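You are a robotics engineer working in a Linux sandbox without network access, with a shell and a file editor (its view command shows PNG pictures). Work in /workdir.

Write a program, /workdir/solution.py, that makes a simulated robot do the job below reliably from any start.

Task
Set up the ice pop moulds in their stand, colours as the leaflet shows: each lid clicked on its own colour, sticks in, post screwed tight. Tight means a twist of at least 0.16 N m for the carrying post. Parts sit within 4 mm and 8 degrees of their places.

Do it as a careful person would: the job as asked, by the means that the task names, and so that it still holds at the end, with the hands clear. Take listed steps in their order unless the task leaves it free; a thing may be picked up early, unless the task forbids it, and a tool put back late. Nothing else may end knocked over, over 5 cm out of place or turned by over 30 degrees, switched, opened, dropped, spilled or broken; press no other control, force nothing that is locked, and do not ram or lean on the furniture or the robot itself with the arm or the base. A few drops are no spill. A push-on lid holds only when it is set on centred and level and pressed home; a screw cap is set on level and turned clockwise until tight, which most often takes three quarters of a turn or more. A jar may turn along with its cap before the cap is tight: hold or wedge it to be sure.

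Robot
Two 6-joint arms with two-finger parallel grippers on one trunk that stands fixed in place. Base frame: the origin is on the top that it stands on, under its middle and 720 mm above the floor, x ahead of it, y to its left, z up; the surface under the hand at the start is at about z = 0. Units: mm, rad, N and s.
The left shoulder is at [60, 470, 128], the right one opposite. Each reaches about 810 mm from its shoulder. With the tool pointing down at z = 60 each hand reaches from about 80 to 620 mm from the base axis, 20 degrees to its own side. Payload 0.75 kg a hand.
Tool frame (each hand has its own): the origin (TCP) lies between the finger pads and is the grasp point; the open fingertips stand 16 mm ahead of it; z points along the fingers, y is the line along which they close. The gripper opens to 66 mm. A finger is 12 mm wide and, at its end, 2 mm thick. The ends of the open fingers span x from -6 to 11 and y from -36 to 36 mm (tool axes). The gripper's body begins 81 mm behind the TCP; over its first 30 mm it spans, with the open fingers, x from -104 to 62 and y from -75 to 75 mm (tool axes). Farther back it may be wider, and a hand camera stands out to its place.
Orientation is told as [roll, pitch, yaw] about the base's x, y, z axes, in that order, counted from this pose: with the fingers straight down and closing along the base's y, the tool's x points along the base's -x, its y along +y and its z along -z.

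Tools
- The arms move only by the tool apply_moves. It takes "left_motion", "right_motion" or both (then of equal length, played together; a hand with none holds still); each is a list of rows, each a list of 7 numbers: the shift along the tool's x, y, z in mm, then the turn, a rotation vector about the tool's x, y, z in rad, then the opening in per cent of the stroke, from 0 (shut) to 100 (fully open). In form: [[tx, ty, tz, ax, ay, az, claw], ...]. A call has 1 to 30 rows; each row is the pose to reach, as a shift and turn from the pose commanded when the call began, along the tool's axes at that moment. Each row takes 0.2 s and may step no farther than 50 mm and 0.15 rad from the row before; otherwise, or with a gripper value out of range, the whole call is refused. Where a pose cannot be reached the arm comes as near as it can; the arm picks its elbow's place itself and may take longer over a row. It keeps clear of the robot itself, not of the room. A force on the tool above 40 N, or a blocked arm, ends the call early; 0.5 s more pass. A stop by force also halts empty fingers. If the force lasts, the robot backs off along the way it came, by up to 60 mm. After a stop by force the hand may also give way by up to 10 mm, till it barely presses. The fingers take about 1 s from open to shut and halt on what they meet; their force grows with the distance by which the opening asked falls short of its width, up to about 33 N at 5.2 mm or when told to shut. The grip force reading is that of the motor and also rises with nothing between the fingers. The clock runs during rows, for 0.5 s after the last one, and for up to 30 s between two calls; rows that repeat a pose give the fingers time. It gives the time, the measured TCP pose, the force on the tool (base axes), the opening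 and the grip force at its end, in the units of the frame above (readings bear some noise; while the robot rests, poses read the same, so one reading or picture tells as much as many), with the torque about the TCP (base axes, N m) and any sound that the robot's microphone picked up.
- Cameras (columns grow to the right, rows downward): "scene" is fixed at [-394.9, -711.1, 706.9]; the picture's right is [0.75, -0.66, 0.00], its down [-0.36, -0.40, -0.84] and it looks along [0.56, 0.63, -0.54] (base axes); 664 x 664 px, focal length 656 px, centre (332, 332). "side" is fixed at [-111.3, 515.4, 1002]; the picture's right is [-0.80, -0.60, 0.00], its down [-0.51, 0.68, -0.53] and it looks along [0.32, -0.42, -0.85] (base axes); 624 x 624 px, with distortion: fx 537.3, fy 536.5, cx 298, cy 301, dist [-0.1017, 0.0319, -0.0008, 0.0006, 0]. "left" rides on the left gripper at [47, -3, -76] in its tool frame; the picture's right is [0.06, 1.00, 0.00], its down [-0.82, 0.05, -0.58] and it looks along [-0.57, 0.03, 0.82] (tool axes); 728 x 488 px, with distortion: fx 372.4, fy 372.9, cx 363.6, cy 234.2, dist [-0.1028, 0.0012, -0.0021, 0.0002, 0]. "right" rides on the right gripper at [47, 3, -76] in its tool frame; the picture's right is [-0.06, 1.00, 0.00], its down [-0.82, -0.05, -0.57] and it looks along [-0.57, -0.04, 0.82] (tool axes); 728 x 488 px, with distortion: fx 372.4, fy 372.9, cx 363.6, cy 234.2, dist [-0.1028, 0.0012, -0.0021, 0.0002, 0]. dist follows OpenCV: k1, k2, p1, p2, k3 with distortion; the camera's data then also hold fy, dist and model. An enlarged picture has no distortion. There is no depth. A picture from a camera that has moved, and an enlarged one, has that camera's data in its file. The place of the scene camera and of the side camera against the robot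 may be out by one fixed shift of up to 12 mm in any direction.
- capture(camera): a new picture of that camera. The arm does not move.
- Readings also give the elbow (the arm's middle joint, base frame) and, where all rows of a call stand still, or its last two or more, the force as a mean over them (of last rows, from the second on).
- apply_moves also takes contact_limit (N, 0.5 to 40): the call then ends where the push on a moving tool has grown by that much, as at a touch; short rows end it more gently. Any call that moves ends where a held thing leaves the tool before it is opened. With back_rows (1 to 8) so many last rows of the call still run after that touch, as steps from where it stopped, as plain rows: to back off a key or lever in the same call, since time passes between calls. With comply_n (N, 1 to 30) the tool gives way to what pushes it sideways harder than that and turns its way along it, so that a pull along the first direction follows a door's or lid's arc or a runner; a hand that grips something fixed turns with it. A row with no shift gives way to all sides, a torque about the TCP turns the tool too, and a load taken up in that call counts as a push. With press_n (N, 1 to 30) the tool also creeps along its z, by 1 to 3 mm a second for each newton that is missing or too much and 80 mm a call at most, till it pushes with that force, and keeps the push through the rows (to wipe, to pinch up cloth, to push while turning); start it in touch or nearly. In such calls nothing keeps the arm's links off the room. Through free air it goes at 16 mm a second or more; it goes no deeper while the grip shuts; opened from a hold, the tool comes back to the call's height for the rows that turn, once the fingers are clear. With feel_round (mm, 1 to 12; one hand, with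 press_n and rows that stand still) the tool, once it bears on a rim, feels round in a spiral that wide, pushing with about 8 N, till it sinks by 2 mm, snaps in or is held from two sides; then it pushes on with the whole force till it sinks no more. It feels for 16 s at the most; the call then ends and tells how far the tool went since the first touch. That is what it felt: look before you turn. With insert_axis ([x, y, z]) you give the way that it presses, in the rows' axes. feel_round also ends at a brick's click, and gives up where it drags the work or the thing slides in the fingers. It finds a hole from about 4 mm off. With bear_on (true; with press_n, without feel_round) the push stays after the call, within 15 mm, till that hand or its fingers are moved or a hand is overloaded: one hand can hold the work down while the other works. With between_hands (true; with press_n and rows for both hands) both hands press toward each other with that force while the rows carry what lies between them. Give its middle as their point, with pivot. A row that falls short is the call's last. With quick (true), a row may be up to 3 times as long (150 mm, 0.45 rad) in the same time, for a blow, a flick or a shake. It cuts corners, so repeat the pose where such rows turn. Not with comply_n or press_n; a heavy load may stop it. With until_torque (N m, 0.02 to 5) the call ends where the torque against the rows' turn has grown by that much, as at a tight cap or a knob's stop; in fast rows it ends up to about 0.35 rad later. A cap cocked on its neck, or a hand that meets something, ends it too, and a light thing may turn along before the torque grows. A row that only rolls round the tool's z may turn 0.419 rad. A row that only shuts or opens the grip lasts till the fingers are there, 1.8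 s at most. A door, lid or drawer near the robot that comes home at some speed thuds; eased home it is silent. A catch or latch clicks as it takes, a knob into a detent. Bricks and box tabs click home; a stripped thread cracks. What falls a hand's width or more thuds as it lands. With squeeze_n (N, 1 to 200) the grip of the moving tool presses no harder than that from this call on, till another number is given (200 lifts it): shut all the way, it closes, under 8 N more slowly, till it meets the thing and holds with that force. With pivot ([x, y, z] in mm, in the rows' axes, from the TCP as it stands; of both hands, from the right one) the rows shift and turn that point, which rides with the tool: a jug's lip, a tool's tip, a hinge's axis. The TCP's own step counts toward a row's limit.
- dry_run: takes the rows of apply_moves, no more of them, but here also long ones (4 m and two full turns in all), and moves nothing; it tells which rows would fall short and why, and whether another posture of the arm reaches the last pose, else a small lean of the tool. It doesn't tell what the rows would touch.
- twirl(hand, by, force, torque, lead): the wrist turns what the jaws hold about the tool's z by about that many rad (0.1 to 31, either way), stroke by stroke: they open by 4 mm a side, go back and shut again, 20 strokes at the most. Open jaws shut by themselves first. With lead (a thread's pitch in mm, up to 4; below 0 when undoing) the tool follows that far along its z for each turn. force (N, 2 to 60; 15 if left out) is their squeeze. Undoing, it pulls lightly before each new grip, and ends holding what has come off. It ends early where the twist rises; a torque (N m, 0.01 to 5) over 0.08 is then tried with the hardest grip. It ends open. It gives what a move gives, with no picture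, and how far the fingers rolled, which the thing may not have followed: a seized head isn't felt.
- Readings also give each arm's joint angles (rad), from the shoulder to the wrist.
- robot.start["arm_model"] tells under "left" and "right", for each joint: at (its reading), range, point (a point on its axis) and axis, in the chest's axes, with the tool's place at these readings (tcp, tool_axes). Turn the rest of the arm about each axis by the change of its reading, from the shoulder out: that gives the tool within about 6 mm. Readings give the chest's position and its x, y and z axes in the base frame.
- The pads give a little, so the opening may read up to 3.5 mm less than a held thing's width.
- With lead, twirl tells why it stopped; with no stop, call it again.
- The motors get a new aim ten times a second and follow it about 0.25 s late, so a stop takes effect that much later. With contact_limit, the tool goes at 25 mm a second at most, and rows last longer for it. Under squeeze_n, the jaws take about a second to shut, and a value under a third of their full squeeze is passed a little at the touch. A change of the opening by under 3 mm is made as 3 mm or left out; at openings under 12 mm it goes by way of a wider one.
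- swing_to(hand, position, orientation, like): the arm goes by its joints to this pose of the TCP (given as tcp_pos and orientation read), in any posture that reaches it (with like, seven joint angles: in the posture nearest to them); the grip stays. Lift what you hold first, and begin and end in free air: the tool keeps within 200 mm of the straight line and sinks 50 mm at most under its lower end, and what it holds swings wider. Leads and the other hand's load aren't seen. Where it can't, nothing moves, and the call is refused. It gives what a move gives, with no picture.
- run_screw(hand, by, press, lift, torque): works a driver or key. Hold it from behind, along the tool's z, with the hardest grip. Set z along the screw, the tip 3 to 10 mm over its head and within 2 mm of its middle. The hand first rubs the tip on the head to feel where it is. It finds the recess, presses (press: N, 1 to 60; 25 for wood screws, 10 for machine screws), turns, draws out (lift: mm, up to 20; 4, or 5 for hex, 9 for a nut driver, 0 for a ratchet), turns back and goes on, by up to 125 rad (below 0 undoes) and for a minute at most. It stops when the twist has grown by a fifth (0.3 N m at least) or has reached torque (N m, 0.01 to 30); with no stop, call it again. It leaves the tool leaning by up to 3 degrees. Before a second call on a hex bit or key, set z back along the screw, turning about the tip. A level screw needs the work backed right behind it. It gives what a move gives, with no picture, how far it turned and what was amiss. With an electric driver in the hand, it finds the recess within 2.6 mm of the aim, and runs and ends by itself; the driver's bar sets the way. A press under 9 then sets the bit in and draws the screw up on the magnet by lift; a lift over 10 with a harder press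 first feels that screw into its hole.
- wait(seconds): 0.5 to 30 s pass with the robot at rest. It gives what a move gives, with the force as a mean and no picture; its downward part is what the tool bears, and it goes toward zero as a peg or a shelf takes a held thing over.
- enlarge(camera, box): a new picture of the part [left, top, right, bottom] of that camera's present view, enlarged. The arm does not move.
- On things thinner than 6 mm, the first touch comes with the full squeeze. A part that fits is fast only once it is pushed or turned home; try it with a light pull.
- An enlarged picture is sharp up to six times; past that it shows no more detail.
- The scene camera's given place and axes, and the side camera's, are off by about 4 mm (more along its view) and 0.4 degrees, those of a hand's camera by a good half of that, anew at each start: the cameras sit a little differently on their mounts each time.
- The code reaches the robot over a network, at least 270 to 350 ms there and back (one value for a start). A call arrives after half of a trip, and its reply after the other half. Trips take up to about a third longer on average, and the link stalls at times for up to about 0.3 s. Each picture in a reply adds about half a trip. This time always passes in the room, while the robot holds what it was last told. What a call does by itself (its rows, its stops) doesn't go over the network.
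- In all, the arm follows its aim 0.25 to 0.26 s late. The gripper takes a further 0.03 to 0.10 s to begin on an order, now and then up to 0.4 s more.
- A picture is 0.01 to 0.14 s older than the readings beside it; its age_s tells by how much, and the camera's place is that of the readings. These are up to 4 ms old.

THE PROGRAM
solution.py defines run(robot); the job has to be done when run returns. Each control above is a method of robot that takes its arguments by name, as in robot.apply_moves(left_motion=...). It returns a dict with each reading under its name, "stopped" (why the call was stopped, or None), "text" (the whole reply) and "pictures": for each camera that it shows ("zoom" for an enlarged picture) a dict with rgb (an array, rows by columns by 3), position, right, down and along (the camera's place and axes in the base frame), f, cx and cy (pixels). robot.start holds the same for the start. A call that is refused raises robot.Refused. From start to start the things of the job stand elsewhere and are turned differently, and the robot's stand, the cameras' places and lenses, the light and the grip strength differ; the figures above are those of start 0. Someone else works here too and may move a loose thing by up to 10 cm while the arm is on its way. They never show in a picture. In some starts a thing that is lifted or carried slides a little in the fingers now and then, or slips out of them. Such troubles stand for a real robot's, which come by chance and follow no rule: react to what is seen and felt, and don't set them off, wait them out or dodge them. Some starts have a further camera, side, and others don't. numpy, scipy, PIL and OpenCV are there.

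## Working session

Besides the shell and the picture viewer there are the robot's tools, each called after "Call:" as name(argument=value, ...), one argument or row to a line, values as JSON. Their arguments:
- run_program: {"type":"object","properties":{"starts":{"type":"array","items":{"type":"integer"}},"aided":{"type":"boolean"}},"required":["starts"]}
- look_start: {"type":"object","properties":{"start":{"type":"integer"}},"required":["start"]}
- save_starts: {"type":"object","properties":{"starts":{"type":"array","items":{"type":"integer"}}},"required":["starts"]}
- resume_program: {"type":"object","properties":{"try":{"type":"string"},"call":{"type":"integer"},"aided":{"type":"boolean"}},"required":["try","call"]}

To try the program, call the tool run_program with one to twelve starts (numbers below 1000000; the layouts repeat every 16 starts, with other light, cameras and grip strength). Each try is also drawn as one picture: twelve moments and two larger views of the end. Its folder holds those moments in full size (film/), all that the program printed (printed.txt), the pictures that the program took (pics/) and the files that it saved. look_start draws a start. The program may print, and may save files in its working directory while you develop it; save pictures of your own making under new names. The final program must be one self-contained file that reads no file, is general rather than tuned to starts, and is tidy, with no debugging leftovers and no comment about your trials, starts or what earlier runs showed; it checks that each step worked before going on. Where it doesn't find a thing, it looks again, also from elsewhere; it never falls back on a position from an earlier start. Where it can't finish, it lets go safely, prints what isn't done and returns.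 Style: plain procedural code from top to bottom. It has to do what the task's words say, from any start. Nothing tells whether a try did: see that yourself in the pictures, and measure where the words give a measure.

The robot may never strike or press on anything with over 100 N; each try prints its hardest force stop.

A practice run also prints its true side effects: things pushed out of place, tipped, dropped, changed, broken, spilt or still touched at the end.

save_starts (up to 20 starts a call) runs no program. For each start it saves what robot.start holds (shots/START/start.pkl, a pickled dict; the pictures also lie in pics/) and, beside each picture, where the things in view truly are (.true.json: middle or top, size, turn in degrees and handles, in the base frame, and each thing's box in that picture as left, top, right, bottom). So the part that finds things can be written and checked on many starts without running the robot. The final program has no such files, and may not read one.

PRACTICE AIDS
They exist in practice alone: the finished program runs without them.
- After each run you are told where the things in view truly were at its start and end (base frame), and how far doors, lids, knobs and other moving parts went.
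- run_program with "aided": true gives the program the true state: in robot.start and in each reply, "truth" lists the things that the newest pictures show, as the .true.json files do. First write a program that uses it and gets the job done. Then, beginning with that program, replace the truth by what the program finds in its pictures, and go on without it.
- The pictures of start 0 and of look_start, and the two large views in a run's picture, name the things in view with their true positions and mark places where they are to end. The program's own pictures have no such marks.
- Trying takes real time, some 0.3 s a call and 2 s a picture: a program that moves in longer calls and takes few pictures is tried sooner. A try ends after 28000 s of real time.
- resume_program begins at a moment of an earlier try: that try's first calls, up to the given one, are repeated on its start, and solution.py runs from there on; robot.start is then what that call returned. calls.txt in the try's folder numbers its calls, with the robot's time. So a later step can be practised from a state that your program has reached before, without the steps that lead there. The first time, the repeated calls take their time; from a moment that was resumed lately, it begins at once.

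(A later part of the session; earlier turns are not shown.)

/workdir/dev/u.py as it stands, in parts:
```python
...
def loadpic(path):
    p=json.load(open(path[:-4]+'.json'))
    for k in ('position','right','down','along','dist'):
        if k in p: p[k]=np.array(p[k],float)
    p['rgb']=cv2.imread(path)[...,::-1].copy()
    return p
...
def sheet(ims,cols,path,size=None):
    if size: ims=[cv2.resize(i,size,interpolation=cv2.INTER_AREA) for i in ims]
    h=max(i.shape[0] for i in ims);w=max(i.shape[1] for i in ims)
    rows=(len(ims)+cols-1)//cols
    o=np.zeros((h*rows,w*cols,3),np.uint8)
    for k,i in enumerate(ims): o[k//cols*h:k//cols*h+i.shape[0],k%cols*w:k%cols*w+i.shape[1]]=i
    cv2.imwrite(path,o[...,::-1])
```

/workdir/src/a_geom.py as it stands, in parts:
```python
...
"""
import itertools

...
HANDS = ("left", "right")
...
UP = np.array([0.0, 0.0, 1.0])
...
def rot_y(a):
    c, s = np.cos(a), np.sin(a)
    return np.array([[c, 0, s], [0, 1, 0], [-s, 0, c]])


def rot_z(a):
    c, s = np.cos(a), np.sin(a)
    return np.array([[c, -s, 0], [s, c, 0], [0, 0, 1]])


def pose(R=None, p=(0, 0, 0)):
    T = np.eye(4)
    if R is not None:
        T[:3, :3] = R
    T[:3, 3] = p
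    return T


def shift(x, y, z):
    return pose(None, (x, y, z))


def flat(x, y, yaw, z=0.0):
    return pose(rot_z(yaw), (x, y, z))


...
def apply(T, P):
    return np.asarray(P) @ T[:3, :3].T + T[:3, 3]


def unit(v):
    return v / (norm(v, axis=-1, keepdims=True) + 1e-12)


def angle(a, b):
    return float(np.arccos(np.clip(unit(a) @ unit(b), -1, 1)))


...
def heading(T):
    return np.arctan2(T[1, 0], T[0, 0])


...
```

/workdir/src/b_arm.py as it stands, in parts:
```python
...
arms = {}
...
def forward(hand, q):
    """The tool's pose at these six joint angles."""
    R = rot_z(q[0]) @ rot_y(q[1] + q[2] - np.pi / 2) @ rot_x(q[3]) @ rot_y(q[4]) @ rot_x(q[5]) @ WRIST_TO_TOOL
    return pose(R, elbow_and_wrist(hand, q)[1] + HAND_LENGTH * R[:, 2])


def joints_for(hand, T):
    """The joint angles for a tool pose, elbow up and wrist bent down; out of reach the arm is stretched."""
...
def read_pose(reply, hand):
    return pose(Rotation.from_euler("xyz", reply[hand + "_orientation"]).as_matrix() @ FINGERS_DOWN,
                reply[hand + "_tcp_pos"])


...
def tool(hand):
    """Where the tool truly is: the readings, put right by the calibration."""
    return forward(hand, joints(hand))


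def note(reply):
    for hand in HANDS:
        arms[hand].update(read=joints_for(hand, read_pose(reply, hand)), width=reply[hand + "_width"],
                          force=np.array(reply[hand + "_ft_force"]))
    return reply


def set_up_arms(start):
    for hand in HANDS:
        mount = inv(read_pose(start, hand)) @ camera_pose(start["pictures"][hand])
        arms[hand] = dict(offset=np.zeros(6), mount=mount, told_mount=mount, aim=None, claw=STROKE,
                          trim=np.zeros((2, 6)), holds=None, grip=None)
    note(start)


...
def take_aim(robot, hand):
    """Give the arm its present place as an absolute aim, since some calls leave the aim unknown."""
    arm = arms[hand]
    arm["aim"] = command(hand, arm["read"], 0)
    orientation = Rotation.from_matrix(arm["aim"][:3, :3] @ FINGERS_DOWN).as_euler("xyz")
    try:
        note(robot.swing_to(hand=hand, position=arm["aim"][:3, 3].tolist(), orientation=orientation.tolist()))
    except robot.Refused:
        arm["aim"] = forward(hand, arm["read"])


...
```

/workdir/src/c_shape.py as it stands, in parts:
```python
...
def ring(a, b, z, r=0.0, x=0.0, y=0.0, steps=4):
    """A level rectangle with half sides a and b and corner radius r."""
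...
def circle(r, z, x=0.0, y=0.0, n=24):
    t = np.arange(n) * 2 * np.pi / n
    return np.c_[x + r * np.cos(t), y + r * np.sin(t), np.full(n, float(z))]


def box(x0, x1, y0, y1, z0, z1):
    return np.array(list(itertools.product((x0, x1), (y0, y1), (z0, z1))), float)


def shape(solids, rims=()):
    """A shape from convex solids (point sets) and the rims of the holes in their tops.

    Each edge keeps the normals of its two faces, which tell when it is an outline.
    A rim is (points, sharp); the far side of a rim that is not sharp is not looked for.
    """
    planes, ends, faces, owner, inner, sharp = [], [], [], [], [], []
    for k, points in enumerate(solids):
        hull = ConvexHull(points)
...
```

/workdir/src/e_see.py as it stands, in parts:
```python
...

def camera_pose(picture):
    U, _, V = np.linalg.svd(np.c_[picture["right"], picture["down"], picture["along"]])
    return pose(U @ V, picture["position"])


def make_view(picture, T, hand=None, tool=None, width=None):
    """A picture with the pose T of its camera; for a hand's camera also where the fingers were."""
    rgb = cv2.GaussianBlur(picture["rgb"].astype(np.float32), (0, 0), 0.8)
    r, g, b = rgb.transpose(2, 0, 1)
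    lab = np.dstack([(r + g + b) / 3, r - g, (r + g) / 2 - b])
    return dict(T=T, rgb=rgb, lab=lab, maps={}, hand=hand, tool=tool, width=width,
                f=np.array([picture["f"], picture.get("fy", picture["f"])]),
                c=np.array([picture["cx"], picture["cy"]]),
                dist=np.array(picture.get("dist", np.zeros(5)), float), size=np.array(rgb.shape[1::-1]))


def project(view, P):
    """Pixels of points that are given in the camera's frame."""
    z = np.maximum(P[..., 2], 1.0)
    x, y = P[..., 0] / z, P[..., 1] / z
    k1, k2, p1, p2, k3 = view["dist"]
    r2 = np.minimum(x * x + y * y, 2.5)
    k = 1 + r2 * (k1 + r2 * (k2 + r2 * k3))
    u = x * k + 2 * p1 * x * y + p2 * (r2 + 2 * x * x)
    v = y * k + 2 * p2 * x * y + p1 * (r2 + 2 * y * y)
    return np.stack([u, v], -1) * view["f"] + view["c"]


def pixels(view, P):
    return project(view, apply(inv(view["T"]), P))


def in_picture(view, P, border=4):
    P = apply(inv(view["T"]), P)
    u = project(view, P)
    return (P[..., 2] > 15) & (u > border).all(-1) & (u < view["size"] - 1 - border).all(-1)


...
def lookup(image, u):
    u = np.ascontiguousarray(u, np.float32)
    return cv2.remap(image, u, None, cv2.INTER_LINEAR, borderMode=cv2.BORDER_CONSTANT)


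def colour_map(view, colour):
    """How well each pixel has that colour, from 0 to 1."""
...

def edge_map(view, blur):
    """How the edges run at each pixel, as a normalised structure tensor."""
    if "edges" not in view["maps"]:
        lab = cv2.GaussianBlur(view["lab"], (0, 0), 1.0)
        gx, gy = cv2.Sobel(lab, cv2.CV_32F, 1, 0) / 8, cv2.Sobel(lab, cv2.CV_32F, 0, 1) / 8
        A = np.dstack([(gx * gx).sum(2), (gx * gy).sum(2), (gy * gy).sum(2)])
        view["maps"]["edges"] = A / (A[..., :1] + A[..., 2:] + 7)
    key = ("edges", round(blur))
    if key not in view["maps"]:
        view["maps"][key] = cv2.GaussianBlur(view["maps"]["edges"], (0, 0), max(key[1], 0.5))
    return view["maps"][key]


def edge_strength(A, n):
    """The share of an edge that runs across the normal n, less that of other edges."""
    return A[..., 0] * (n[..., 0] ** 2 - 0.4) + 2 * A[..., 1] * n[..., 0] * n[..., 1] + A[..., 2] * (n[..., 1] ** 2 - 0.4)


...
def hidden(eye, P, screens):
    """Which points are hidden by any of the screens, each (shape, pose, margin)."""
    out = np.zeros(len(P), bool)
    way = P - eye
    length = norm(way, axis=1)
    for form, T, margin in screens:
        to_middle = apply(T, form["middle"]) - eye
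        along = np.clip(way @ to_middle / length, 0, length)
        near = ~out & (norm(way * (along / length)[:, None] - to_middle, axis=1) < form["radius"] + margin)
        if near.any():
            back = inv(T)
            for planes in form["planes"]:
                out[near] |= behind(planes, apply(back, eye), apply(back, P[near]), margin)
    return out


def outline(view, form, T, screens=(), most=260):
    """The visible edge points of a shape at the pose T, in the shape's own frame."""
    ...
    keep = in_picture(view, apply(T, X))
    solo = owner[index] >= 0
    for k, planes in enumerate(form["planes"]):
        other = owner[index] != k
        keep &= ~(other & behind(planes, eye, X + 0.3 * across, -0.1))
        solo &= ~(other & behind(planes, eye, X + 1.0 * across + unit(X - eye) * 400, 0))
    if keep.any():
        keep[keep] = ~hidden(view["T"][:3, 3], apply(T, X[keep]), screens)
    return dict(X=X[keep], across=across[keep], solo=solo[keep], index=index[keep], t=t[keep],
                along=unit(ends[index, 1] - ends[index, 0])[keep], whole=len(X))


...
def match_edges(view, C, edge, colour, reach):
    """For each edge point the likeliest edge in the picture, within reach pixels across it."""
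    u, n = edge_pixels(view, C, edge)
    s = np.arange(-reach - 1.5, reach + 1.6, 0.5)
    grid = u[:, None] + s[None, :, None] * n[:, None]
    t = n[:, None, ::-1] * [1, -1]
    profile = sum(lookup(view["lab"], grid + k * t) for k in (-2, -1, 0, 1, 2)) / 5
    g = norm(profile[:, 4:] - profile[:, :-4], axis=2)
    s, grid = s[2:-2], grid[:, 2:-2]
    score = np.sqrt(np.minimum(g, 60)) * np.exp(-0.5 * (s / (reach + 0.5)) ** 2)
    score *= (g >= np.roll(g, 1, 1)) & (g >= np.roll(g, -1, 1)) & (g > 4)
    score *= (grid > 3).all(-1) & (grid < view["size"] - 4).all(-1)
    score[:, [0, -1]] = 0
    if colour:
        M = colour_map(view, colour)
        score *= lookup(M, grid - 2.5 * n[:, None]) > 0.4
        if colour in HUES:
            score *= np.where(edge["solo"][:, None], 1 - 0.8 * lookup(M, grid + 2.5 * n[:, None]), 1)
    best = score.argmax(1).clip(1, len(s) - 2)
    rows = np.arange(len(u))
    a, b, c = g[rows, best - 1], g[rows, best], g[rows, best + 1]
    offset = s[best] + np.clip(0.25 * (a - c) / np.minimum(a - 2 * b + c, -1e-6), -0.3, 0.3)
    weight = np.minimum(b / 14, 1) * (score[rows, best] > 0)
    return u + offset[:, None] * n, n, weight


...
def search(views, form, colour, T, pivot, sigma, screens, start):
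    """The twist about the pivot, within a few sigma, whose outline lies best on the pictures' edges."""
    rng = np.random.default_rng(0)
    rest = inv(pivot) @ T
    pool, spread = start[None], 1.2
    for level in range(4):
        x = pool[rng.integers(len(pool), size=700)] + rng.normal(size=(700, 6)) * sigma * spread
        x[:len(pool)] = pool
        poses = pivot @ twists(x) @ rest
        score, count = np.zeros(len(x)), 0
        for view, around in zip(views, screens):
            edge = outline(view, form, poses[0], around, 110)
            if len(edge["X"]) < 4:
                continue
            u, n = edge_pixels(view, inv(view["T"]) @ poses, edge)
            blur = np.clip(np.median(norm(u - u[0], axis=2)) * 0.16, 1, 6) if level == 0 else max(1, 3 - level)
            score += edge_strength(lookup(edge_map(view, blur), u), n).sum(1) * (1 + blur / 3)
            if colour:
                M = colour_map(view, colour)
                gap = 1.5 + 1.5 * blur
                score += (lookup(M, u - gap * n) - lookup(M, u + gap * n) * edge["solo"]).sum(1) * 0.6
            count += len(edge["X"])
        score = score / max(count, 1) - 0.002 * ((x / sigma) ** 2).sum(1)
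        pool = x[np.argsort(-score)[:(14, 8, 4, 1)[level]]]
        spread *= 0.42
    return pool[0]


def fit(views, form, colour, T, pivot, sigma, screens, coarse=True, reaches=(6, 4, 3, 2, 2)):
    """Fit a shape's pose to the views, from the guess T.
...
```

```bash
cd /workdir; python - <<'E'
import sys;sys.path.insert(0,'dev');from u import *
for s,pix in((0,[(40,65),(213,385)]),):
    p=loadpic('start0/pics/000_scene.png')
    for u,v in pix:
        d=ray(p,u,v);print(p['position']+d*(-p['position'][1]/d[1]))
ims=[pickle.load(open(f'shots/{s}/start.pkl','rb'))['pictures']['scene']['rgb'] for s in range(1,16,2)]
sheet(ims,4,'v/a.png',(440,440))
E
python - <<'E'
s=open('/workdir/src/c_shape.py').read()
a=s.index('def shape(')
s=s[:a]+'''def turned(*sections, x=0.0, y=0.0, n=16):
    """A round solid from its (radius, height) sections."""
    return np.vstack([circle(r, z, x, y, n) for r, z in sections])


def creases(points):
    """The planes of a convex solid, and its edges with the normals of their two faces."""
    hull = ConvexHull(points)
    normals = hull.equations[:, :3]
    edges = [(points[np.delete(corners, n)], (normals[i], normals[j]))
             for i, corners in enumerate(hull.simplices) for n, j in enumerate(hull.neighbors[i])
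             if j > i and normals[i] @ normals[j] < 0.999999]
    return np.unique(hull.equations.round(4), axis=0), edges


def shape(solids, rims=(), bulk=None, plain=()):
    """A shape from convex solids (point sets) and the rims of the holes in their tops.

    A rim is (points, sharp); the far side of a rim that is not sharp is not looked for.
    The bulk is what can be bumped into, and the plain solids lack the thing's colour.
    """
    planes, edges = [], []
    for k, points in enumerate(solids):
        sides, lines = creases(points)
        planes.append(sides)
        edges += [(ends, faces, k, points.mean(0), False) for ends, faces in lines]
    for points, sharp in rims:
        for a, b in zip(points, np.roll(points, -1, 0)):
            wall = unit(np.cross(UP, b - a))
            edges.append(((a, b), (UP, wall), -1, (a + b) / 2 - wall, sharp))
    form = dict(zip(("ends", "faces", "owner", "inner", "sharp"), map(np.array, zip(*edges))))
    hulls = [creases(points) for points in bulk or solids]
    skin = np.vstack([np.linspace(a, b, int(norm(a - b) / 6) + 2) for _, lines in hulls for (a, b), _ in lines])
    corners = np.vstack(bulk or solids)
    middle = (corners.min(0) + corners.max(0)) / 2
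    form.update(planes=planes, painted=~np.isin(form["owner"], plain), bulk=[sides for sides, _ in hulls],
                skin=skin[np.unique((skin / 4).round(), axis=0, return_index=True)[1]], corners=corners,
                middle=middle, radius=norm(corners - middle, axis=1).max())
    return form


def distance(form, T, P):
    """How far the nearest of the points P stays from a shape at the pose T, up to 40 mm."""
    P = apply(inv(T), P)
    P = P[((P > form["corners"].min(0) - 40) & (P < form["corners"].max(0) + 40)).all(1)]
    return min([40.0] + [(P @ planes[:, :3].T + planes[:, 3]).max(1).min() for planes in form["bulk"] if len(P)])


def gap(form, T, other, U):
    if norm(apply(T, form["middle"]) - apply(U, other["middle"])) > form["radius"] + other["radius"] + 40:
        return 40.0
    return min(distance(form, T, apply(U, other["skin"])), distance(other, U, apply(T, form["skin"])))


def resting(form, down):
    """The pose in which a shape lies on the face nearest to that direction, its middle over the origin."""
    normals = ConvexHull(form["corners"]).equations[:, :3]
    face = normals[(normals @ down).argmax()]
    axis = np.cross(face, -UP) if abs(face[2]) < 0.999 else np.array([1.0, 0, 0])
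    R = Rotation.from_rotvec(unit(axis) * angle(face, -UP)).as_matrix()
    x, y, _ = R @ form["middle"]
    return pose(R, (-x, -y, -(form["corners"] @ R[2]).min()))


'''
open('/workdir/src/c_shape.py','w').write(s)
s=open('/workdir/src/e_see.py').read()
s=s.replace('''            for planes in form["planes"]:
                out[near]''','''            for planes in form["bulk"]:
                out[near]''')
open('/workdir/src/e_see.py','w').write(s)
E
```

```text
[-152.00393065    0.          579.50632114]
[ -3.6885607   0.        106.3721405]
```

View /workdir/v/a.png

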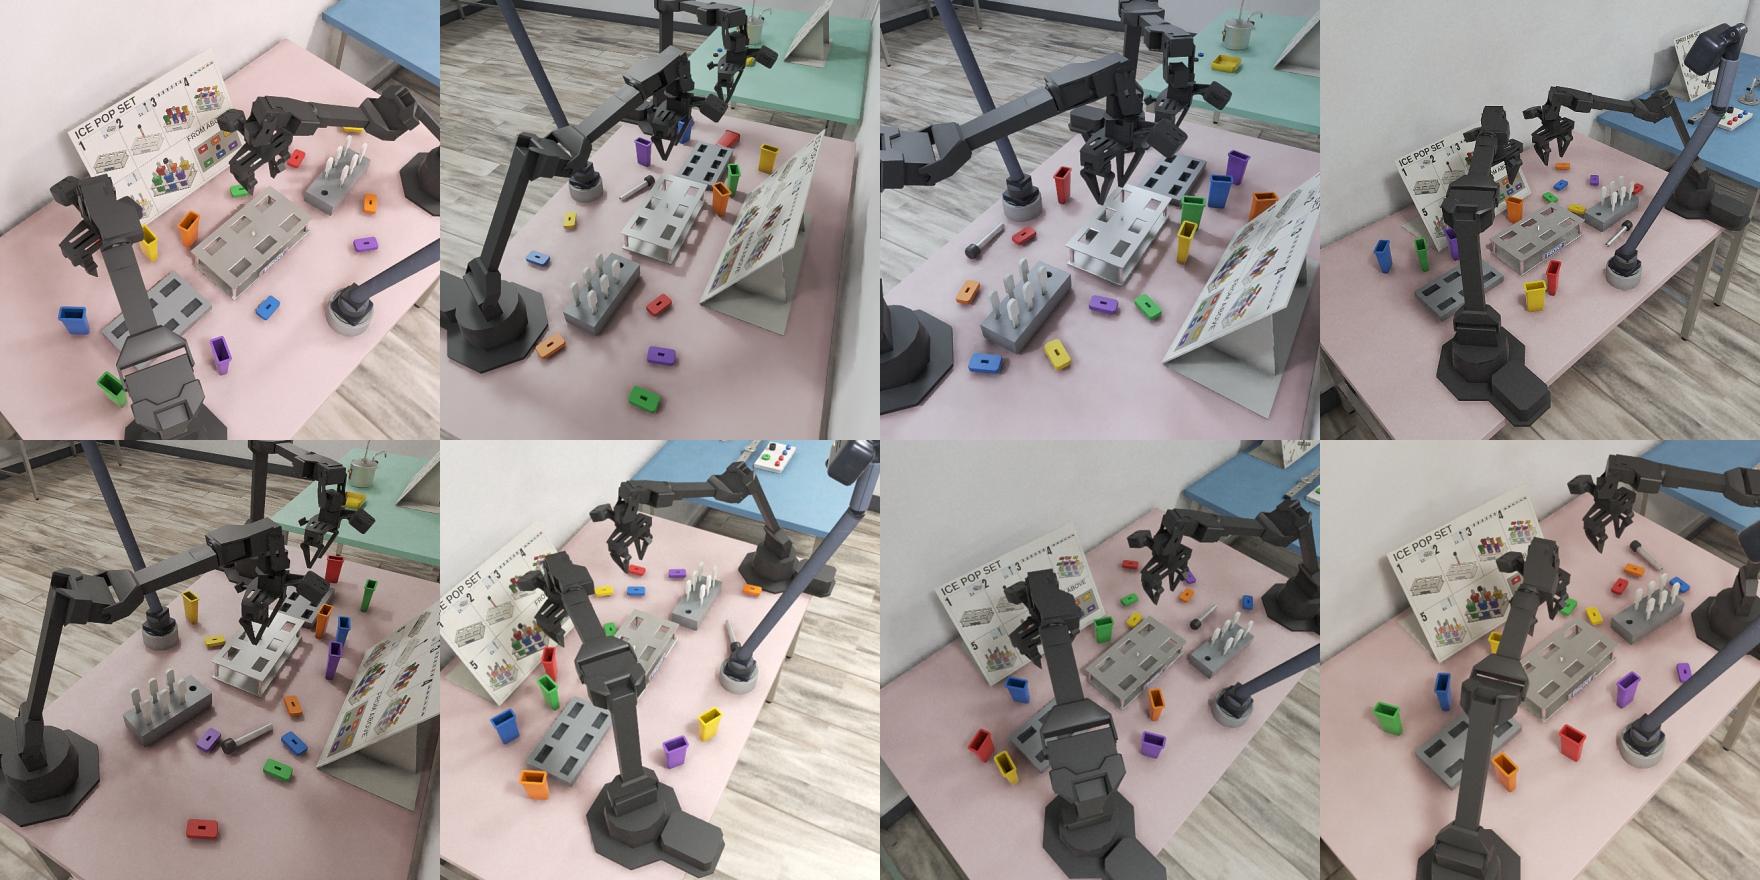

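```bash
cd /workdir; python - <<'E'
exec(''.join(open('/workdir/src/'+f).read() for f in('a_geom.py','b_arm.py','c_shape.py','e_see.py')))
import pickle
np.set_printoptions(precision=2,suppress=True,linewidth=160)
for s in (0,16,32):
    L=pickle.load(open(f'runs/005_start{s}/log.pkl','rb'));M=[];r=None
    for e in L:
        if isinstance(e,dict):
            if e['k'] in('move','swing'): r=e['r']
            elif e['k']=='pic' and e['h']=='left': M.append(inv(read_pose(r,'left'))@camera_pose(e['p']))
        else: print(type(e),len(e),[type(x) for x in e]);break
    if M:
        X=np.array([np.r_[m[:3,3],Rotation.from_matrix(m[:3,:3]).as_rotvec()*1000] for m in M]);print(X.mean(0),X.std(0))
for s in range(6):
    d=pickle.load(open(f'shots/{s}/start.pkl','rb'))
    print([np.r_[m[:3,3],Rotation.from_matrix(m[:3,:3]).as_rotvec()*1000] for m in [inv(read_pose(d,h))@camera_pose(d['pictures'][h]) for h in HANDS]])
E
```

```text
Traceback (most recent call last):
  File "<stdin>", line 5, in <module>
FileNotFoundError: [Errno 2] No such file or directory: 'runs/005_start0/log.pkl'
```

```bash
cd /workdir; ls runs/005_start0 runs/006_start0; python - <<'E'
exec(''.join(open('/workdir/src/'+f).read() for f in('a_geom.py','b_arm.py','c_shape.py','e_see.py')))
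import pickle
np.set_printoptions(precision=2,suppress=True,linewidth=160)
L=pickle.load(open(f'runs/006_start0/log.pkl','rb'))
for h in HANDS:
    M=[]
    for e in L:
        if e['k'] in('move','swing'): r=e['r']
        elif e['k']=='pic' and e['h']==h: M.append(inv(read_pose(r,h))@camera_pose(e['p']))
    X=np.array([np.r_[m[:3,3],Rotation.from_matrix(m[:3,:3]).as_rotvec()*1000] for m in M]);print(len(M),X.mean(0),X.std(0))
for s in range(6):
    d=pickle.load(open(f'shots/{s}/start.pkl','rb'))
    print(*[np.r_[m[:3,3],Rotation.from_matrix(m[:3,:3]).as_rotvec()*1000] for m in [inv(read_pose(d,h))@camera_pose(d['pictures'][h]) for h in HANDS]])
E
```

```text
runs/005_start0:
calls.txt
film
film.png
pics
printed.txt
solution.py

runs/006_start0:
calls.txt
film
film.png
log.pkl
pics
printed.txt
solution.py
7 [  46.87   -3.37  -75.13 -491.38 -463.04 1459.52] [0.92 0.27 0.46 1.57 1.32 1.15]
12 [  46.83    2.77  -75.59 -469.59 -499.2  1573.21] [0.51 0.5  0.35 1.64 1.86 1.74]
[  47.33   -3.62  -75.5  -491.03 -464.47 1458.79] [  46.33    2.84  -75.72 -468.1  -499.63 1573.15]
[  46.14   -3.13  -75.3  -488.63 -462.49 1460.28] [  47.02    3.83  -75.63 -468.17 -499.73 1575.16]
[  47.63   -3.4   -75.4  -491.53 -461.83 1459.67] [  46.67    2.66  -75.89 -469.75 -499.58 1574.52]
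[  46.28   -2.37  -75.3  -490.62 -461.08 1459.  ] [  47.27    2.81  -75.91 -468.11 -495.44 1574.16]
[  46.72   -2.02  -75.29 -491.28 -461.6  1458.76] [  47.63    2.53  -76.   -468.37 -498.04 1574.61]
[  47.72   -2.87  -75.2  -490.76 -460.8  1459.21] [  46.73    2.47  -75.99 -469.99 -496.9  1574.46]
```

```bash
cd /workdir; cat > src/d_models.py <<'E'
# ---------------------------------------------------------------- the things

def stick_solids(x=0.0, y=0.0, z=0.0):
    top = [(9.8 * np.cos(t), side, 98.2 + 9.8 * np.sin(t)) for t in np.linspace(0, np.pi, 9) for side in (-3.9, 3.9)]
    return [np.vstack([ring(9.8, 3.9, 65), top]) + (x, y, z), box(-5.4, 5.4, -1.5, 1.5, 0, 65) + (x, y, z)]


def tray_like(a, b, z, x, y, sharp):
    return [(ring(a, b, z, 0, i * x, j * y), sharp) for j in (-1, 1) for i in (1, 0, -1)]


PLATE, FLOOR, MOULD_TOP, LID_PLUG, STICK_BLADE = 59.0, 5.0, 88.0, 7.0, 65.0
SLOTS = [shift(85 * i, 40 * j, FLOOR) for j in (-1, 1) for i in (1, 0, -1)]
STICK_SEATS = [shift(45 * i, 22 * j, 7) for i in (-1, 0, 1) for j in (-1, 1)]
LEAFLET_LEAN = pose(rot_y(np.radians(30)))
PANEL = apply(LEAFLET_LEAN, [(0, -126 + 43 * i, 65 - 21 * j) for j in (-1, 1) for i in (1, 0, -1)] + [(0, -126, 65)])

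LID_CAP = np.vstack([ring(28, 16, LID_PLUG, 6.2), ring(28, 16, 15.5, 6.2), ring(27.1, 15.1, 17, 5.3)])
STUD = turned((3.9, PLATE), (3.9, PLATE + 11), (3, PLATE + 12), n=12)
BLOCK = box(-115, 75, -40, 40, 0, 41)
SHEET = apply(LEAFLET_LEAN, box(0, 0.5, -210, 210, 0, 300))
FORMS = dict(
    mould=shape([np.vstack([ring(21, 8.4, 0, 3.3), ring(22, 9.4, 1, 4.3), ring(25, 13, 84, 4.3)]),
                 np.vstack([ring(28, 16, 84, 6.2), ring(28, 16, 87.35, 6.2), ring(27.35, 15.35, MOULD_TOP, 5.55)])],
                [(ring(23, 11, MOULD_TOP, 1, steps=2), True)]),
    lid=shape([LID_CAP], [(ring(7.4, 3.45, 17, 1, steps=2), False)],
              [LID_CAP, np.vstack([ring(21, 9, 0), ring(22.5, 10.5, LID_PLUG)])]),
    stick=shape(stick_solids()),
    post=shape([turned((8, 0), (8, 98)), turned((8, 98), (15, 102), (15, 120.3), (12, 124))], plain=[0]),
    stand=shape([box(-135, 135, -70, 70, PLATE - 0.3, PLATE), box(-134.5, 134.5, -69, 69, FLOOR - 0.3, FLOOR), STUD]
                + [turned((4.8, FLOOR), (4.8, PLATE - 3), x=125 * i, y=60 * j, n=12) for i in (-1, 1) for j in (-1, 1)],
                tray_like(25.1, 13.3, PLATE, 85, 40, False), [box(-135, 135, -70, 70, 0, PLATE), STUD]),
    block=shape([BLOCK], [(circle(9, 41, -90, 0, 12), True)]),
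    tray=shape([box(-107, 107, -62, 62, 0, 23)], tray_like(23.4, 11.5, 23, 69.5, 35, True)),
    leaflet=shape([SHEET], bulk=[np.vstack([SHEET, [(192, -210, 0), (192, 210, 0)]])]),
    robot=shape([turned((58, 0), (58, 50), (36, 110), n=12), np.vstack([circle(26, 100, n=8), circle(26, 580, -150, n=8)])]
                + [turned(*size, x=60, y=y, n=8) for y in (-470, 470) for size in (((112, 0), (112, 12)), ((72, 0), (72, 170)))]))
FULL_BLOCK = shape([BLOCK] + [s for T in STICK_SEATS for s in stick_solids(*T[:3, 3])], [(circle(9, 41, -90, 0, 12), True)])


def finger(opening, side, sections):
    """A finger from its sections: (z, least x, most x, inner face, outer face)."""
    return np.array([(x, side * (opening / 2 + y), z) for z, x0, x1, y0, y1 in sections for x in (x0, x1) for y in (y0, y1)])


FINGER_TIP = ((16, -1, 9, -0.07, 1.75), (-50, -25, 22, 6.65, 30.9))
FINGER = ((16, -2, 10, 0, 2), (-31, -18.5, 19, 4.7, 23.5), (-51, -26, 27, 6.7, 27.5), (-73, -28, 29, 8, 27.5))
HAND_BODY = [box(-21, 19, -76, 76, -110, -73), box(-41, 30, -76, 76, -110, -86), box(18, 62, -13, 13, -110, -72),
             box(-118, -38, -24, 24, -140, -91), turned((40, -110), (40, -235), n=8)]


@functools.lru_cache(None)
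def finger_shape(opening):
    return shape([finger(opening, side, FINGER) for side in (-1, 1)])


@functools.lru_cache(None)
def hand_shape(opening):
    return shape([finger(opening, side, FINGER) for side in (-1, 1)] + HAND_BODY)


things = {}


def add_thing(name, kind, T, colour=None, host=None):
    things[name] = dict(kind=kind, form=FORMS[kind], T=T, colour=colour, host=host)


def move_thing(name, T):
    """Give a thing a new pose; what sits in it goes along."""
    change = T @ inv(things[name]["T"])
    things[name]["T"] = T
    for other, thing in things.items():
        if thing["host"] == name:
            move_thing(other, change @ thing["T"])


def rides_on(name, host):
    return name is not None and (name == host or rides_on(things[name]["host"], host))


E
sed -i 's/^import itertools/import functools\nimport itertools/' src/a_geom.py
python - <<'E'
s=open('/workdir/src/b_arm.py').read()
s=s.replace('''        arms[hand].update(read=joints_for(hand, read_pose(reply, hand)), width=reply[hand + "_width"],
                          force=np.array(reply[hand + "_ft_force"]))
''','''        arm = arms[hand]
        arm.update(read=joints_for(hand, read_pose(reply, hand)), width=reply[hand + "_width"],
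                   force=np.array(reply[hand + "_ft_force"]))
        if arm["holds"]:
            move_thing(arm["holds"], tool(hand) @ arm["grip"])
''').replace(" told_mount=mount,","")
open('/workdir/src/b_arm.py','w').write(s)
s=open('/workdir/src/e_see.py').read()
a=s.index('def make_view');b=s.index('def project')
s=s[:a]+'''def make_view(picture, camera):
    """A picture, made ready for fitting; for a hand's camera with the arm's readings."""
    rgb = cv2.GaussianBlur(picture["rgb"].astype(np.float32), (0, 0), 0.8)
    r, g, b = rgb.transpose(2, 0, 1)
    view = dict(camera=camera, T=camera_pose(picture), rgb=rgb, maps={}, size=np.array(rgb.shape[1::-1]),
                lab=np.dstack([(r + g + b) / 3, r - g, (r + g) / 2 - b]),
                f=np.array([picture["f"], picture.get("fy", picture["f"])]), c=np.array([picture["cx"], picture["cy"]]),
                dist=np.array(picture.get("dist", np.zeros(5)), float))
    if camera in HANDS:
        view.update(read=arms[camera]["read"], width=arms[camera]["width"])
    return correct_view(view)


def correct_view(view):
    """Put the view's camera where the calibration says that it is."""
    camera = view["camera"]
    if camera in HANDS:
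        view["tool"] = forward(camera, view["read"] + arms[camera]["offset"])
        view["T"] = view["tool"] @ arms[camera]["mount"]
    else:
        view["T"] = fixed_cameras.setdefault(camera, view["T"])
    return view


def look(robot, camera):
    return make_view(robot.capture(camera=camera)["pictures"][camera], camera)


'''+s[b:]
s=s.replace('''

def camera_pose''','''
fixed_cameras = {}


def camera_pose''')
s=s.replace('''def edge_map(view, blur):
    """How the edges run at each pixel, as a normalised structure tensor."""
    if "edges" not in view["maps"]:
        lab = cv2.GaussianBlur(view["lab"], (0, 0), 1.0)
        gx, gy = cv2.Sobel(lab, cv2.CV_32F, 1, 0) / 8, cv2.Sobel(lab, cv2.CV_32F, 0, 1) / 8
        A = np.dstack([(gx * gx).sum(2), (gx * gy).sum(2), (gy * gy).sum(2)])
        view["maps"]["edges"] = A / (A[..., :1] + A[..., 2:] + 7)
''','''def clear_map(view):
    """1 where the robot does not hide the table."""
    if "clear" not in view["maps"]:
        if view["camera"] in HANDS:
            mask = np.zeros(view["size"][::-1], np.uint8)
            skin = finger_shape(round(view["width"]))["skin"]
            for side in (-1, 1):
                u = pixels(view, apply(view["tool"], skin[(skin[:, 1] * side > 0) & (skin[:, 2] > -60)]))
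                cv2.fillConvexPoly(mask, cv2.convexHull(u.astype(np.int32)), 1)
        else:
            mask = cv2.morphologyEx((colour_map(view, "dark") > 0.5).astype(np.uint8), cv2.MORPH_OPEN, np.ones((21, 21)))
        view["maps"]["clear"] = 1 - cv2.dilate(mask, np.ones((9, 9))).astype(np.float32)
    return view["maps"]["clear"]


def visible(view, P):
    return in_picture(view, P) * lookup(clear_map(view), pixels(view, P).reshape(-1, P.shape[-2], 2)).reshape(P.shape[:-1])


def edge_tensor(lab):
    """How the edges run at each pixel, as a normalised structure tensor."""
    lab = cv2.GaussianBlur(lab, (0, 0), 1.0)
    gx, gy = cv2.Sobel(lab, cv2.CV_32F, 1, 0) / 8, cv2.Sobel(lab, cv2.CV_32F, 0, 1) / 8
    A = np.dstack([(gx * gx).sum(2), (gx * gy).sum(2), (gy * gy).sum(2)])
    return A / (A[..., :1] + A[..., 2:] + 7)


def edge_map(view, blur):
    if "edges" not in view["maps"]:
        view["maps"]["edges"] = edge_tensor(view["lab"])
''')
s=s.replace('''solo=solo[keep], index=index[keep], t=t[keep],
                along=''','''solo=solo[keep], painted=form["painted"][index[keep]],
                along=''')
s=s.replace('''score *= lookup(M, grid - 2.5 * n[:, None]) > 0.4
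''','''score *= (lookup(M, grid - 2.5 * n[:, None]) > 0.4) | ~edge["painted"][:, None]
''')
s=s.replace('''                gap = 1.5 + 1.5 * blur
                score += (lookup(M, u - gap * n) - lookup(M, u + gap * n) * edge["solo"]).sum(1) * 0.6''','''                step = (1.5 + 1.5 * blur) * n
                score += (lookup(M, u - step) - lookup(M, u + step) * edge["solo"]) @ edge["painted"] * 0.6''')
s+='\n\n'
open('/workdir/src/e_see.py','w').write(s)
E
cat > src/f_find.py <<'E'
# ---------------------------------------------------------------- finding things

CELL = 3.0
TABLE = np.stack(np.meshgrid(np.arange(-60, 700, CELL), np.arange(-630, 630, CELL), [0.0]), -1)[:, :, 0]


def screens_for(view, but=()):
    """What may hide things in a view: the fingers and the other known things."""
    screens = [(t["form"], t["T"], 2.0) for name, t in things.items() if name not in but]
    if view["camera"] in HANDS:
        screens.append((finger_shape(round(view["width"])), view["tool"], 1.0))
    return screens


def middle_of(name):
    return apply(things[name]["T"], things[name]["form"]["middle"])


def overhead_edges(views, z):
    """The views' edges, laid onto the level plane at height z and averaged."""
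    total, weight = 0, 0.7
    for view in views:
        P = TABLE + (0, 0, z)
        near = norm(P - view["T"][:3, 3], axis=2) < (600 if view["camera"] in HANDS else 2000)
        seen = cv2.erode((visible(view, P) * near).astype(np.float32), np.ones((5, 5)))[..., None]
        total = total + edge_tensor(lookup(view["lab"], pixels(view, P))) * seen
        weight = weight + seen
    return cv2.GaussianBlur(total / weight, (0, 0), 1.0)


def flat_candidates(views, form, z, count):
    """The poses on the table at which the edges of a shape's top, at height z, fit the views best."""
    A = overhead_edges(views, z)
    ends = form["ends"][(abs(form["ends"][:, :, 2] - z) < 0.1).all(1)]
    X = np.vstack([np.linspace(a, b, int(norm(a - b) / CELL) + 1) for a, b in ends])
    N = np.vstack([np.tile(unit(np.cross(UP, b - a)), (int(norm(a - b) / CELL) + 1, 1)) for a, b in ends])
    half = int(norm(X[:, :2], axis=1).max() / CELL) + 2
    best, best_yaw = np.full(A.shape[:2], -1.0), np.zeros(A.shape[:2])
    for yaw in np.radians(np.arange(0, 360, 3)):
        at = (X @ rot_z(yaw).T / CELL + half).round().astype(int)
        score = 0
        for k in range(3):
            kernel = np.zeros((2 * half + 1,) * 2, np.float32)
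            np.add.at(kernel, (at[:, 1], at[:, 0]), edge_strength(np.eye(3)[k], N @ rot_z(yaw).T) / len(X))
            score = score + cv2.filter2D(A[..., k], -1, kernel, borderType=cv2.BORDER_CONSTANT)
        best_yaw = np.where(score > best, yaw, best_yaw)
        best = np.maximum(score, best)
    found = []
    for _ in range(count):
        i, j = np.unravel_index(best.argmax(), best.shape)
        found.append(flat(*TABLE[i, j, :2], best_yaw[i, j]))
        best[max(i - 5, 0):i + 6, max(j - 5, 0):j + 6] = -1
    return found


def fit_alone(view, name, form, T, sigma, colour=None, coarse=True):
    """Fit a thing in one view; sigma is (sideways, up, tilt, turn), about its middle."""
    side, up, tilt, turn = sigma
    return fit([view], form, colour, T, shift(*apply(T, form["middle"])), (side, side, up, tilt, tilt, turn),
               [screens_for(view, [name])], coarse)


def find_flat(views, name, form, z):
    """Find a grey thing with a flat top anywhere on the table; it gives the best fit."""
    fits = []
    for T in flat_candidates(views, form, z, 3):
        P = apply(T, form["corners"])
        for view in sorted(views, key=lambda v: -visible(v, P).sum() / norm(v["T"][:3, 3] - T[:3, 3]) ** 0.5)[:3]:
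            fits.append(fit_alone(view, name, form, T, (5, 1, 0.005, 0.03)))
    return max(fits, key=lambda f: f["quality"] * f["seen"] ** 0.5)


E
cat > dev/lib.py <<'E'
import glob,pickle,sys,json,time
exec(''.join(open(f).read() for f in sorted(glob.glob('/workdir/src/*.py'))))
sys.path.insert(0,'/workdir/dev');from u import sheet
np.set_printoptions(precision=2,suppress=True,linewidth=170)
def draw(view,form,T,im=None,col=(255,0,255),screens=(),most=300,r=14):
    im=view['rgb'].astype(np.uint8).copy() if im is None else im
    e=outline(view,form,T,screens,most)
    if len(e['X']):
        for u in pixels(view,apply(T,e['X'])): cv2.circle(im,(int(u[0]*16),int(u[1]*16)),r,col,-1,cv2.LINE_AA,4)
    return im
def drawall(view):
    im=view['rgb'].astype(np.uint8).copy()
    for n,t in things.items():
        if n!='robot': draw(view,t['form'],t['T'],im,(255,0,255) if t['colour'] not in('purple','red') else (0,255,255),screens_for(view,[n]),120 if t['kind'] in('lid','mould','stick') else 300,12)
    return im
def truth(s):
    o={};st=[]
    for c in('scene','side','left','right'):
        t=json.load(open(f'/workdir/shots/{s%16}/pics/000_{c}.true.json'))
        for x in (t if isinstance(t,list) else t['things']):
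            if 'stick' in x['name']:
                if x['centre'] not in [y['centre'] for y in st]: st.append(x)
            else: o[x['name']]=x
    return o,st
def T3(T): return f"({T[0,3]:.1f},{T[1,3]:.1f},{T[2,3]:.1f}|{np.degrees(heading(T)):.1f} t{np.degrees(angle(T[:3,2],UP)):.1f})"
E
cat > dev/t7.py <<'E'
exec(open('/workdir/dev/lib.py').read())
for s in range(16):
    d=pickle.load(open(f'shots/{s}/start.pkl','rb'));set_up_arms(d);fixed_cameras.clear();things.clear();add_thing('robot','robot',np.eye(4));o=''
    t=time.time()
    for c in('scene','side'):
        v=make_view(d['pictures'][c],c);f=find_flat([v],'stand',FORMS['stand'],PLATE);o+=f"{T3(f['T'])} q{f['quality']:.2f} s{f['seen']:.2f}   "
    for h in HANDS:
        v=make_view(d['pictures'][h],h);F=shape([finger(v['width'],sd,FINGER_TIP) for sd in(-1,1)])
        bulge=shape([finger(v['width'],sd,((-14,-5,40,8,60),(-70,-15,40,0,60))) for sd in(-1,1)])
        f=fit([v],F,'dark',v['tool'],v['T'],(1.6,1.6,3.5,.003,.003,.003),[[(bulge,v['tool'],0)]]);o+=f" {-f['x']*[1,1,1,57,57,57]} q{f['quality']:.2f}"
    print(s,o,round(time.time()-t,1))
E
python dev/t7.py
```

```text
0 (289.1,85.1,0.7|90.1 t0.4) q0.91 s0.78   (281.1,74.3,-0.2|90.1 t0.2) q0.96 s0.75    [ 1.5   0.5  -0.84 -0.07  0.19  0.32] q0.96 [-1.8  -0.56 -1.82  0.11 -0.04  0.31] q0.97 6.8
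1 (265.6,33.7,0.1|90.1 t0.2) q0.93 s0.75   (542.9,-77.0,0.0|87.3 t0.0) q0.46 s0.75    [-0.93 -1.17 -1.33  0.15  0.02 -0.12] q0.97 [ 1.12 -1.39  0.62  0.03  0.02  0.09] q0.97 8.4
2 (277.9,56.4,0.9|90.0 t0.5) q0.90 s0.74   (279.6,67.4,0.2|90.3 t0.2) q0.92 s0.76    [ 0.41  1.56  1.07  0.04  0.13 -0.04] q0.97 [ 1.09 -1.83 -2.46  0.13 -0.21 -0.17] q0.96 8.6
3 (266.1,-37.7,-0.4|90.4 t0.3) q0.97 s0.75   (478.4,-145.2,0.3|88.3 t0.1) q0.41 s0.78    [-1.55  1.24  0.67 -0.08  0.07 -0.1 ] q0.97 [ 0.21 -0.34 -2.9   0.09 -0.09 -0.03] q0.95 8.7
4 (272.6,15.4,0.0|89.5 t0.0) q0.77 s0.76   (263.6,24.1,0.3|90.1 t0.2) q0.94 s0.75    [-0.95 -2.15 -4.34  0.13  0.11  0.04] q0.93 [ 1.17 -0.41 -0.85  0.   -0.23  0.28] q0.96 8.1
5 (285.0,20.5,0.9|89.9 t0.2) q0.94 s0.76   (267.5,27.3,-0.6|90.0 t0.2) q0.83 s0.76    [ 1.41 -0.87  1.7  -0.02  0.15  0.02] q1.00 [ 0.05 -0.95 -3.48 -0.06 -0.23 -0.21] q0.95 7.7
6 (272.2,-31.7,0.1|90.1 t0.2) q0.69 s0.76   (277.6,-23.8,-0.2|90.0 t0.1) q0.91 s0.75    [-0.8  -0.6   5.05  0.06  0.14 -0.15] q1.00 [-1.14 -0.65 -3.97  0.01 -0.09  0.02] q0.95 6.6
7 (277.6,68.9,-0.2|90.1 t0.3) q0.91 s0.77   (268.2,74.6,-0.1|89.9 t0.2) q0.70 s0.76    [ 0.27  1.21 -0.89  0.03  0.32  0.04] q0.97 [-1.31  0.39  5.15  0.03 -0.13  0.01] q1.00 5.6
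8 (284.9,-28.4,0.7|90.1 t0.2) q0.98 s0.75   (284.4,-21.7,0.3|90.1 t0.2) q0.84 s0.67    [0.08 0.56 8.22 0.1  0.17 0.09] q1.00 [-1.1  -1.94  2.23  0.11  0.06  0.43] q0.99 5.3
9 (271.2,86.4,0.8|89.8 t0.2) q0.89 s0.75   (273.0,77.9,-0.1|90.2 t0.1) q0.76 s0.74    [-2.53  1.9  -5.11 -0.09  0.17  0.09] q0.96 [ 0.29  0.04  5.03 -0.03 -0.13  0.03] q1.00 5.4
10 (269.9,-22.4,0.4|90.1 t0.2) q0.87 s0.75   (277.3,-17.3,0.4|89.9 t0.2) q0.88 s0.75    [ 0.85  0.75  2.42 -0.01  0.1   0.11] q0.99 [-0.19 -1.5  -3.91  0.08  0.02  0.07] q0.95 5.3
11 (283.8,72.1,0.1|90.8 t0.2) q0.57 s0.75   (277.5,79.5,0.4|89.9 t0.2) q0.94 s0.75    [-0.43 -0.21  3.48  0.06  0.06 -0.07] q0.99 [-2.89  0.33  2.85 -0.08  0.12  0.21] q0.97 5.2
12 (245.1,-31.4,0.6|90.6 t0.3) q0.88 s0.74   (263.5,-29.7,0.6|89.7 t0.1) q0.93 s0.76    [-0.14  1.07 -3.73  0.06  0.24 -0.26] q0.97 [-0.61  0.29 -0.14  0.04 -0.07 -0.09] q0.95 7.8
13 (269.8,66.5,0.5|90.0 t0.2) q0.93 s0.75   (273.4,221.4,-0.0|91.4 t0.1) q0.52 s0.74    [-3.44  4.    2.26 -0.08  0.16 -0.23] q0.98 [-1.03 -1.62  1.19 -0.06 -0.11  0.08] q0.98 7.3
14 (271.5,64.6,0.3|89.9 t0.1) q0.89 s0.74   (273.6,59.3,0.4|90.1 t0.2) q0.86 s0.76    [-1.02  0.48 -0.74 -0.05  0.37  0.06] q0.97 [-1.65 -0.43 -2.38  0.14 -0.15 -0.05] q0.96 8.0
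15 (279.3,-30.4,-0.2|90.3 t0.2) q0.84 s0.76   (580.0,-59.8,-0.2|85.4 t0.0) q0.56 s0.68    [-1.03  2.16 -2.62 -0.18  0.19 -0.1 ] q0.96 [ 0.84  1.89 -2.36 -0.07 -0.14  0.18] q0.97 7.4
```

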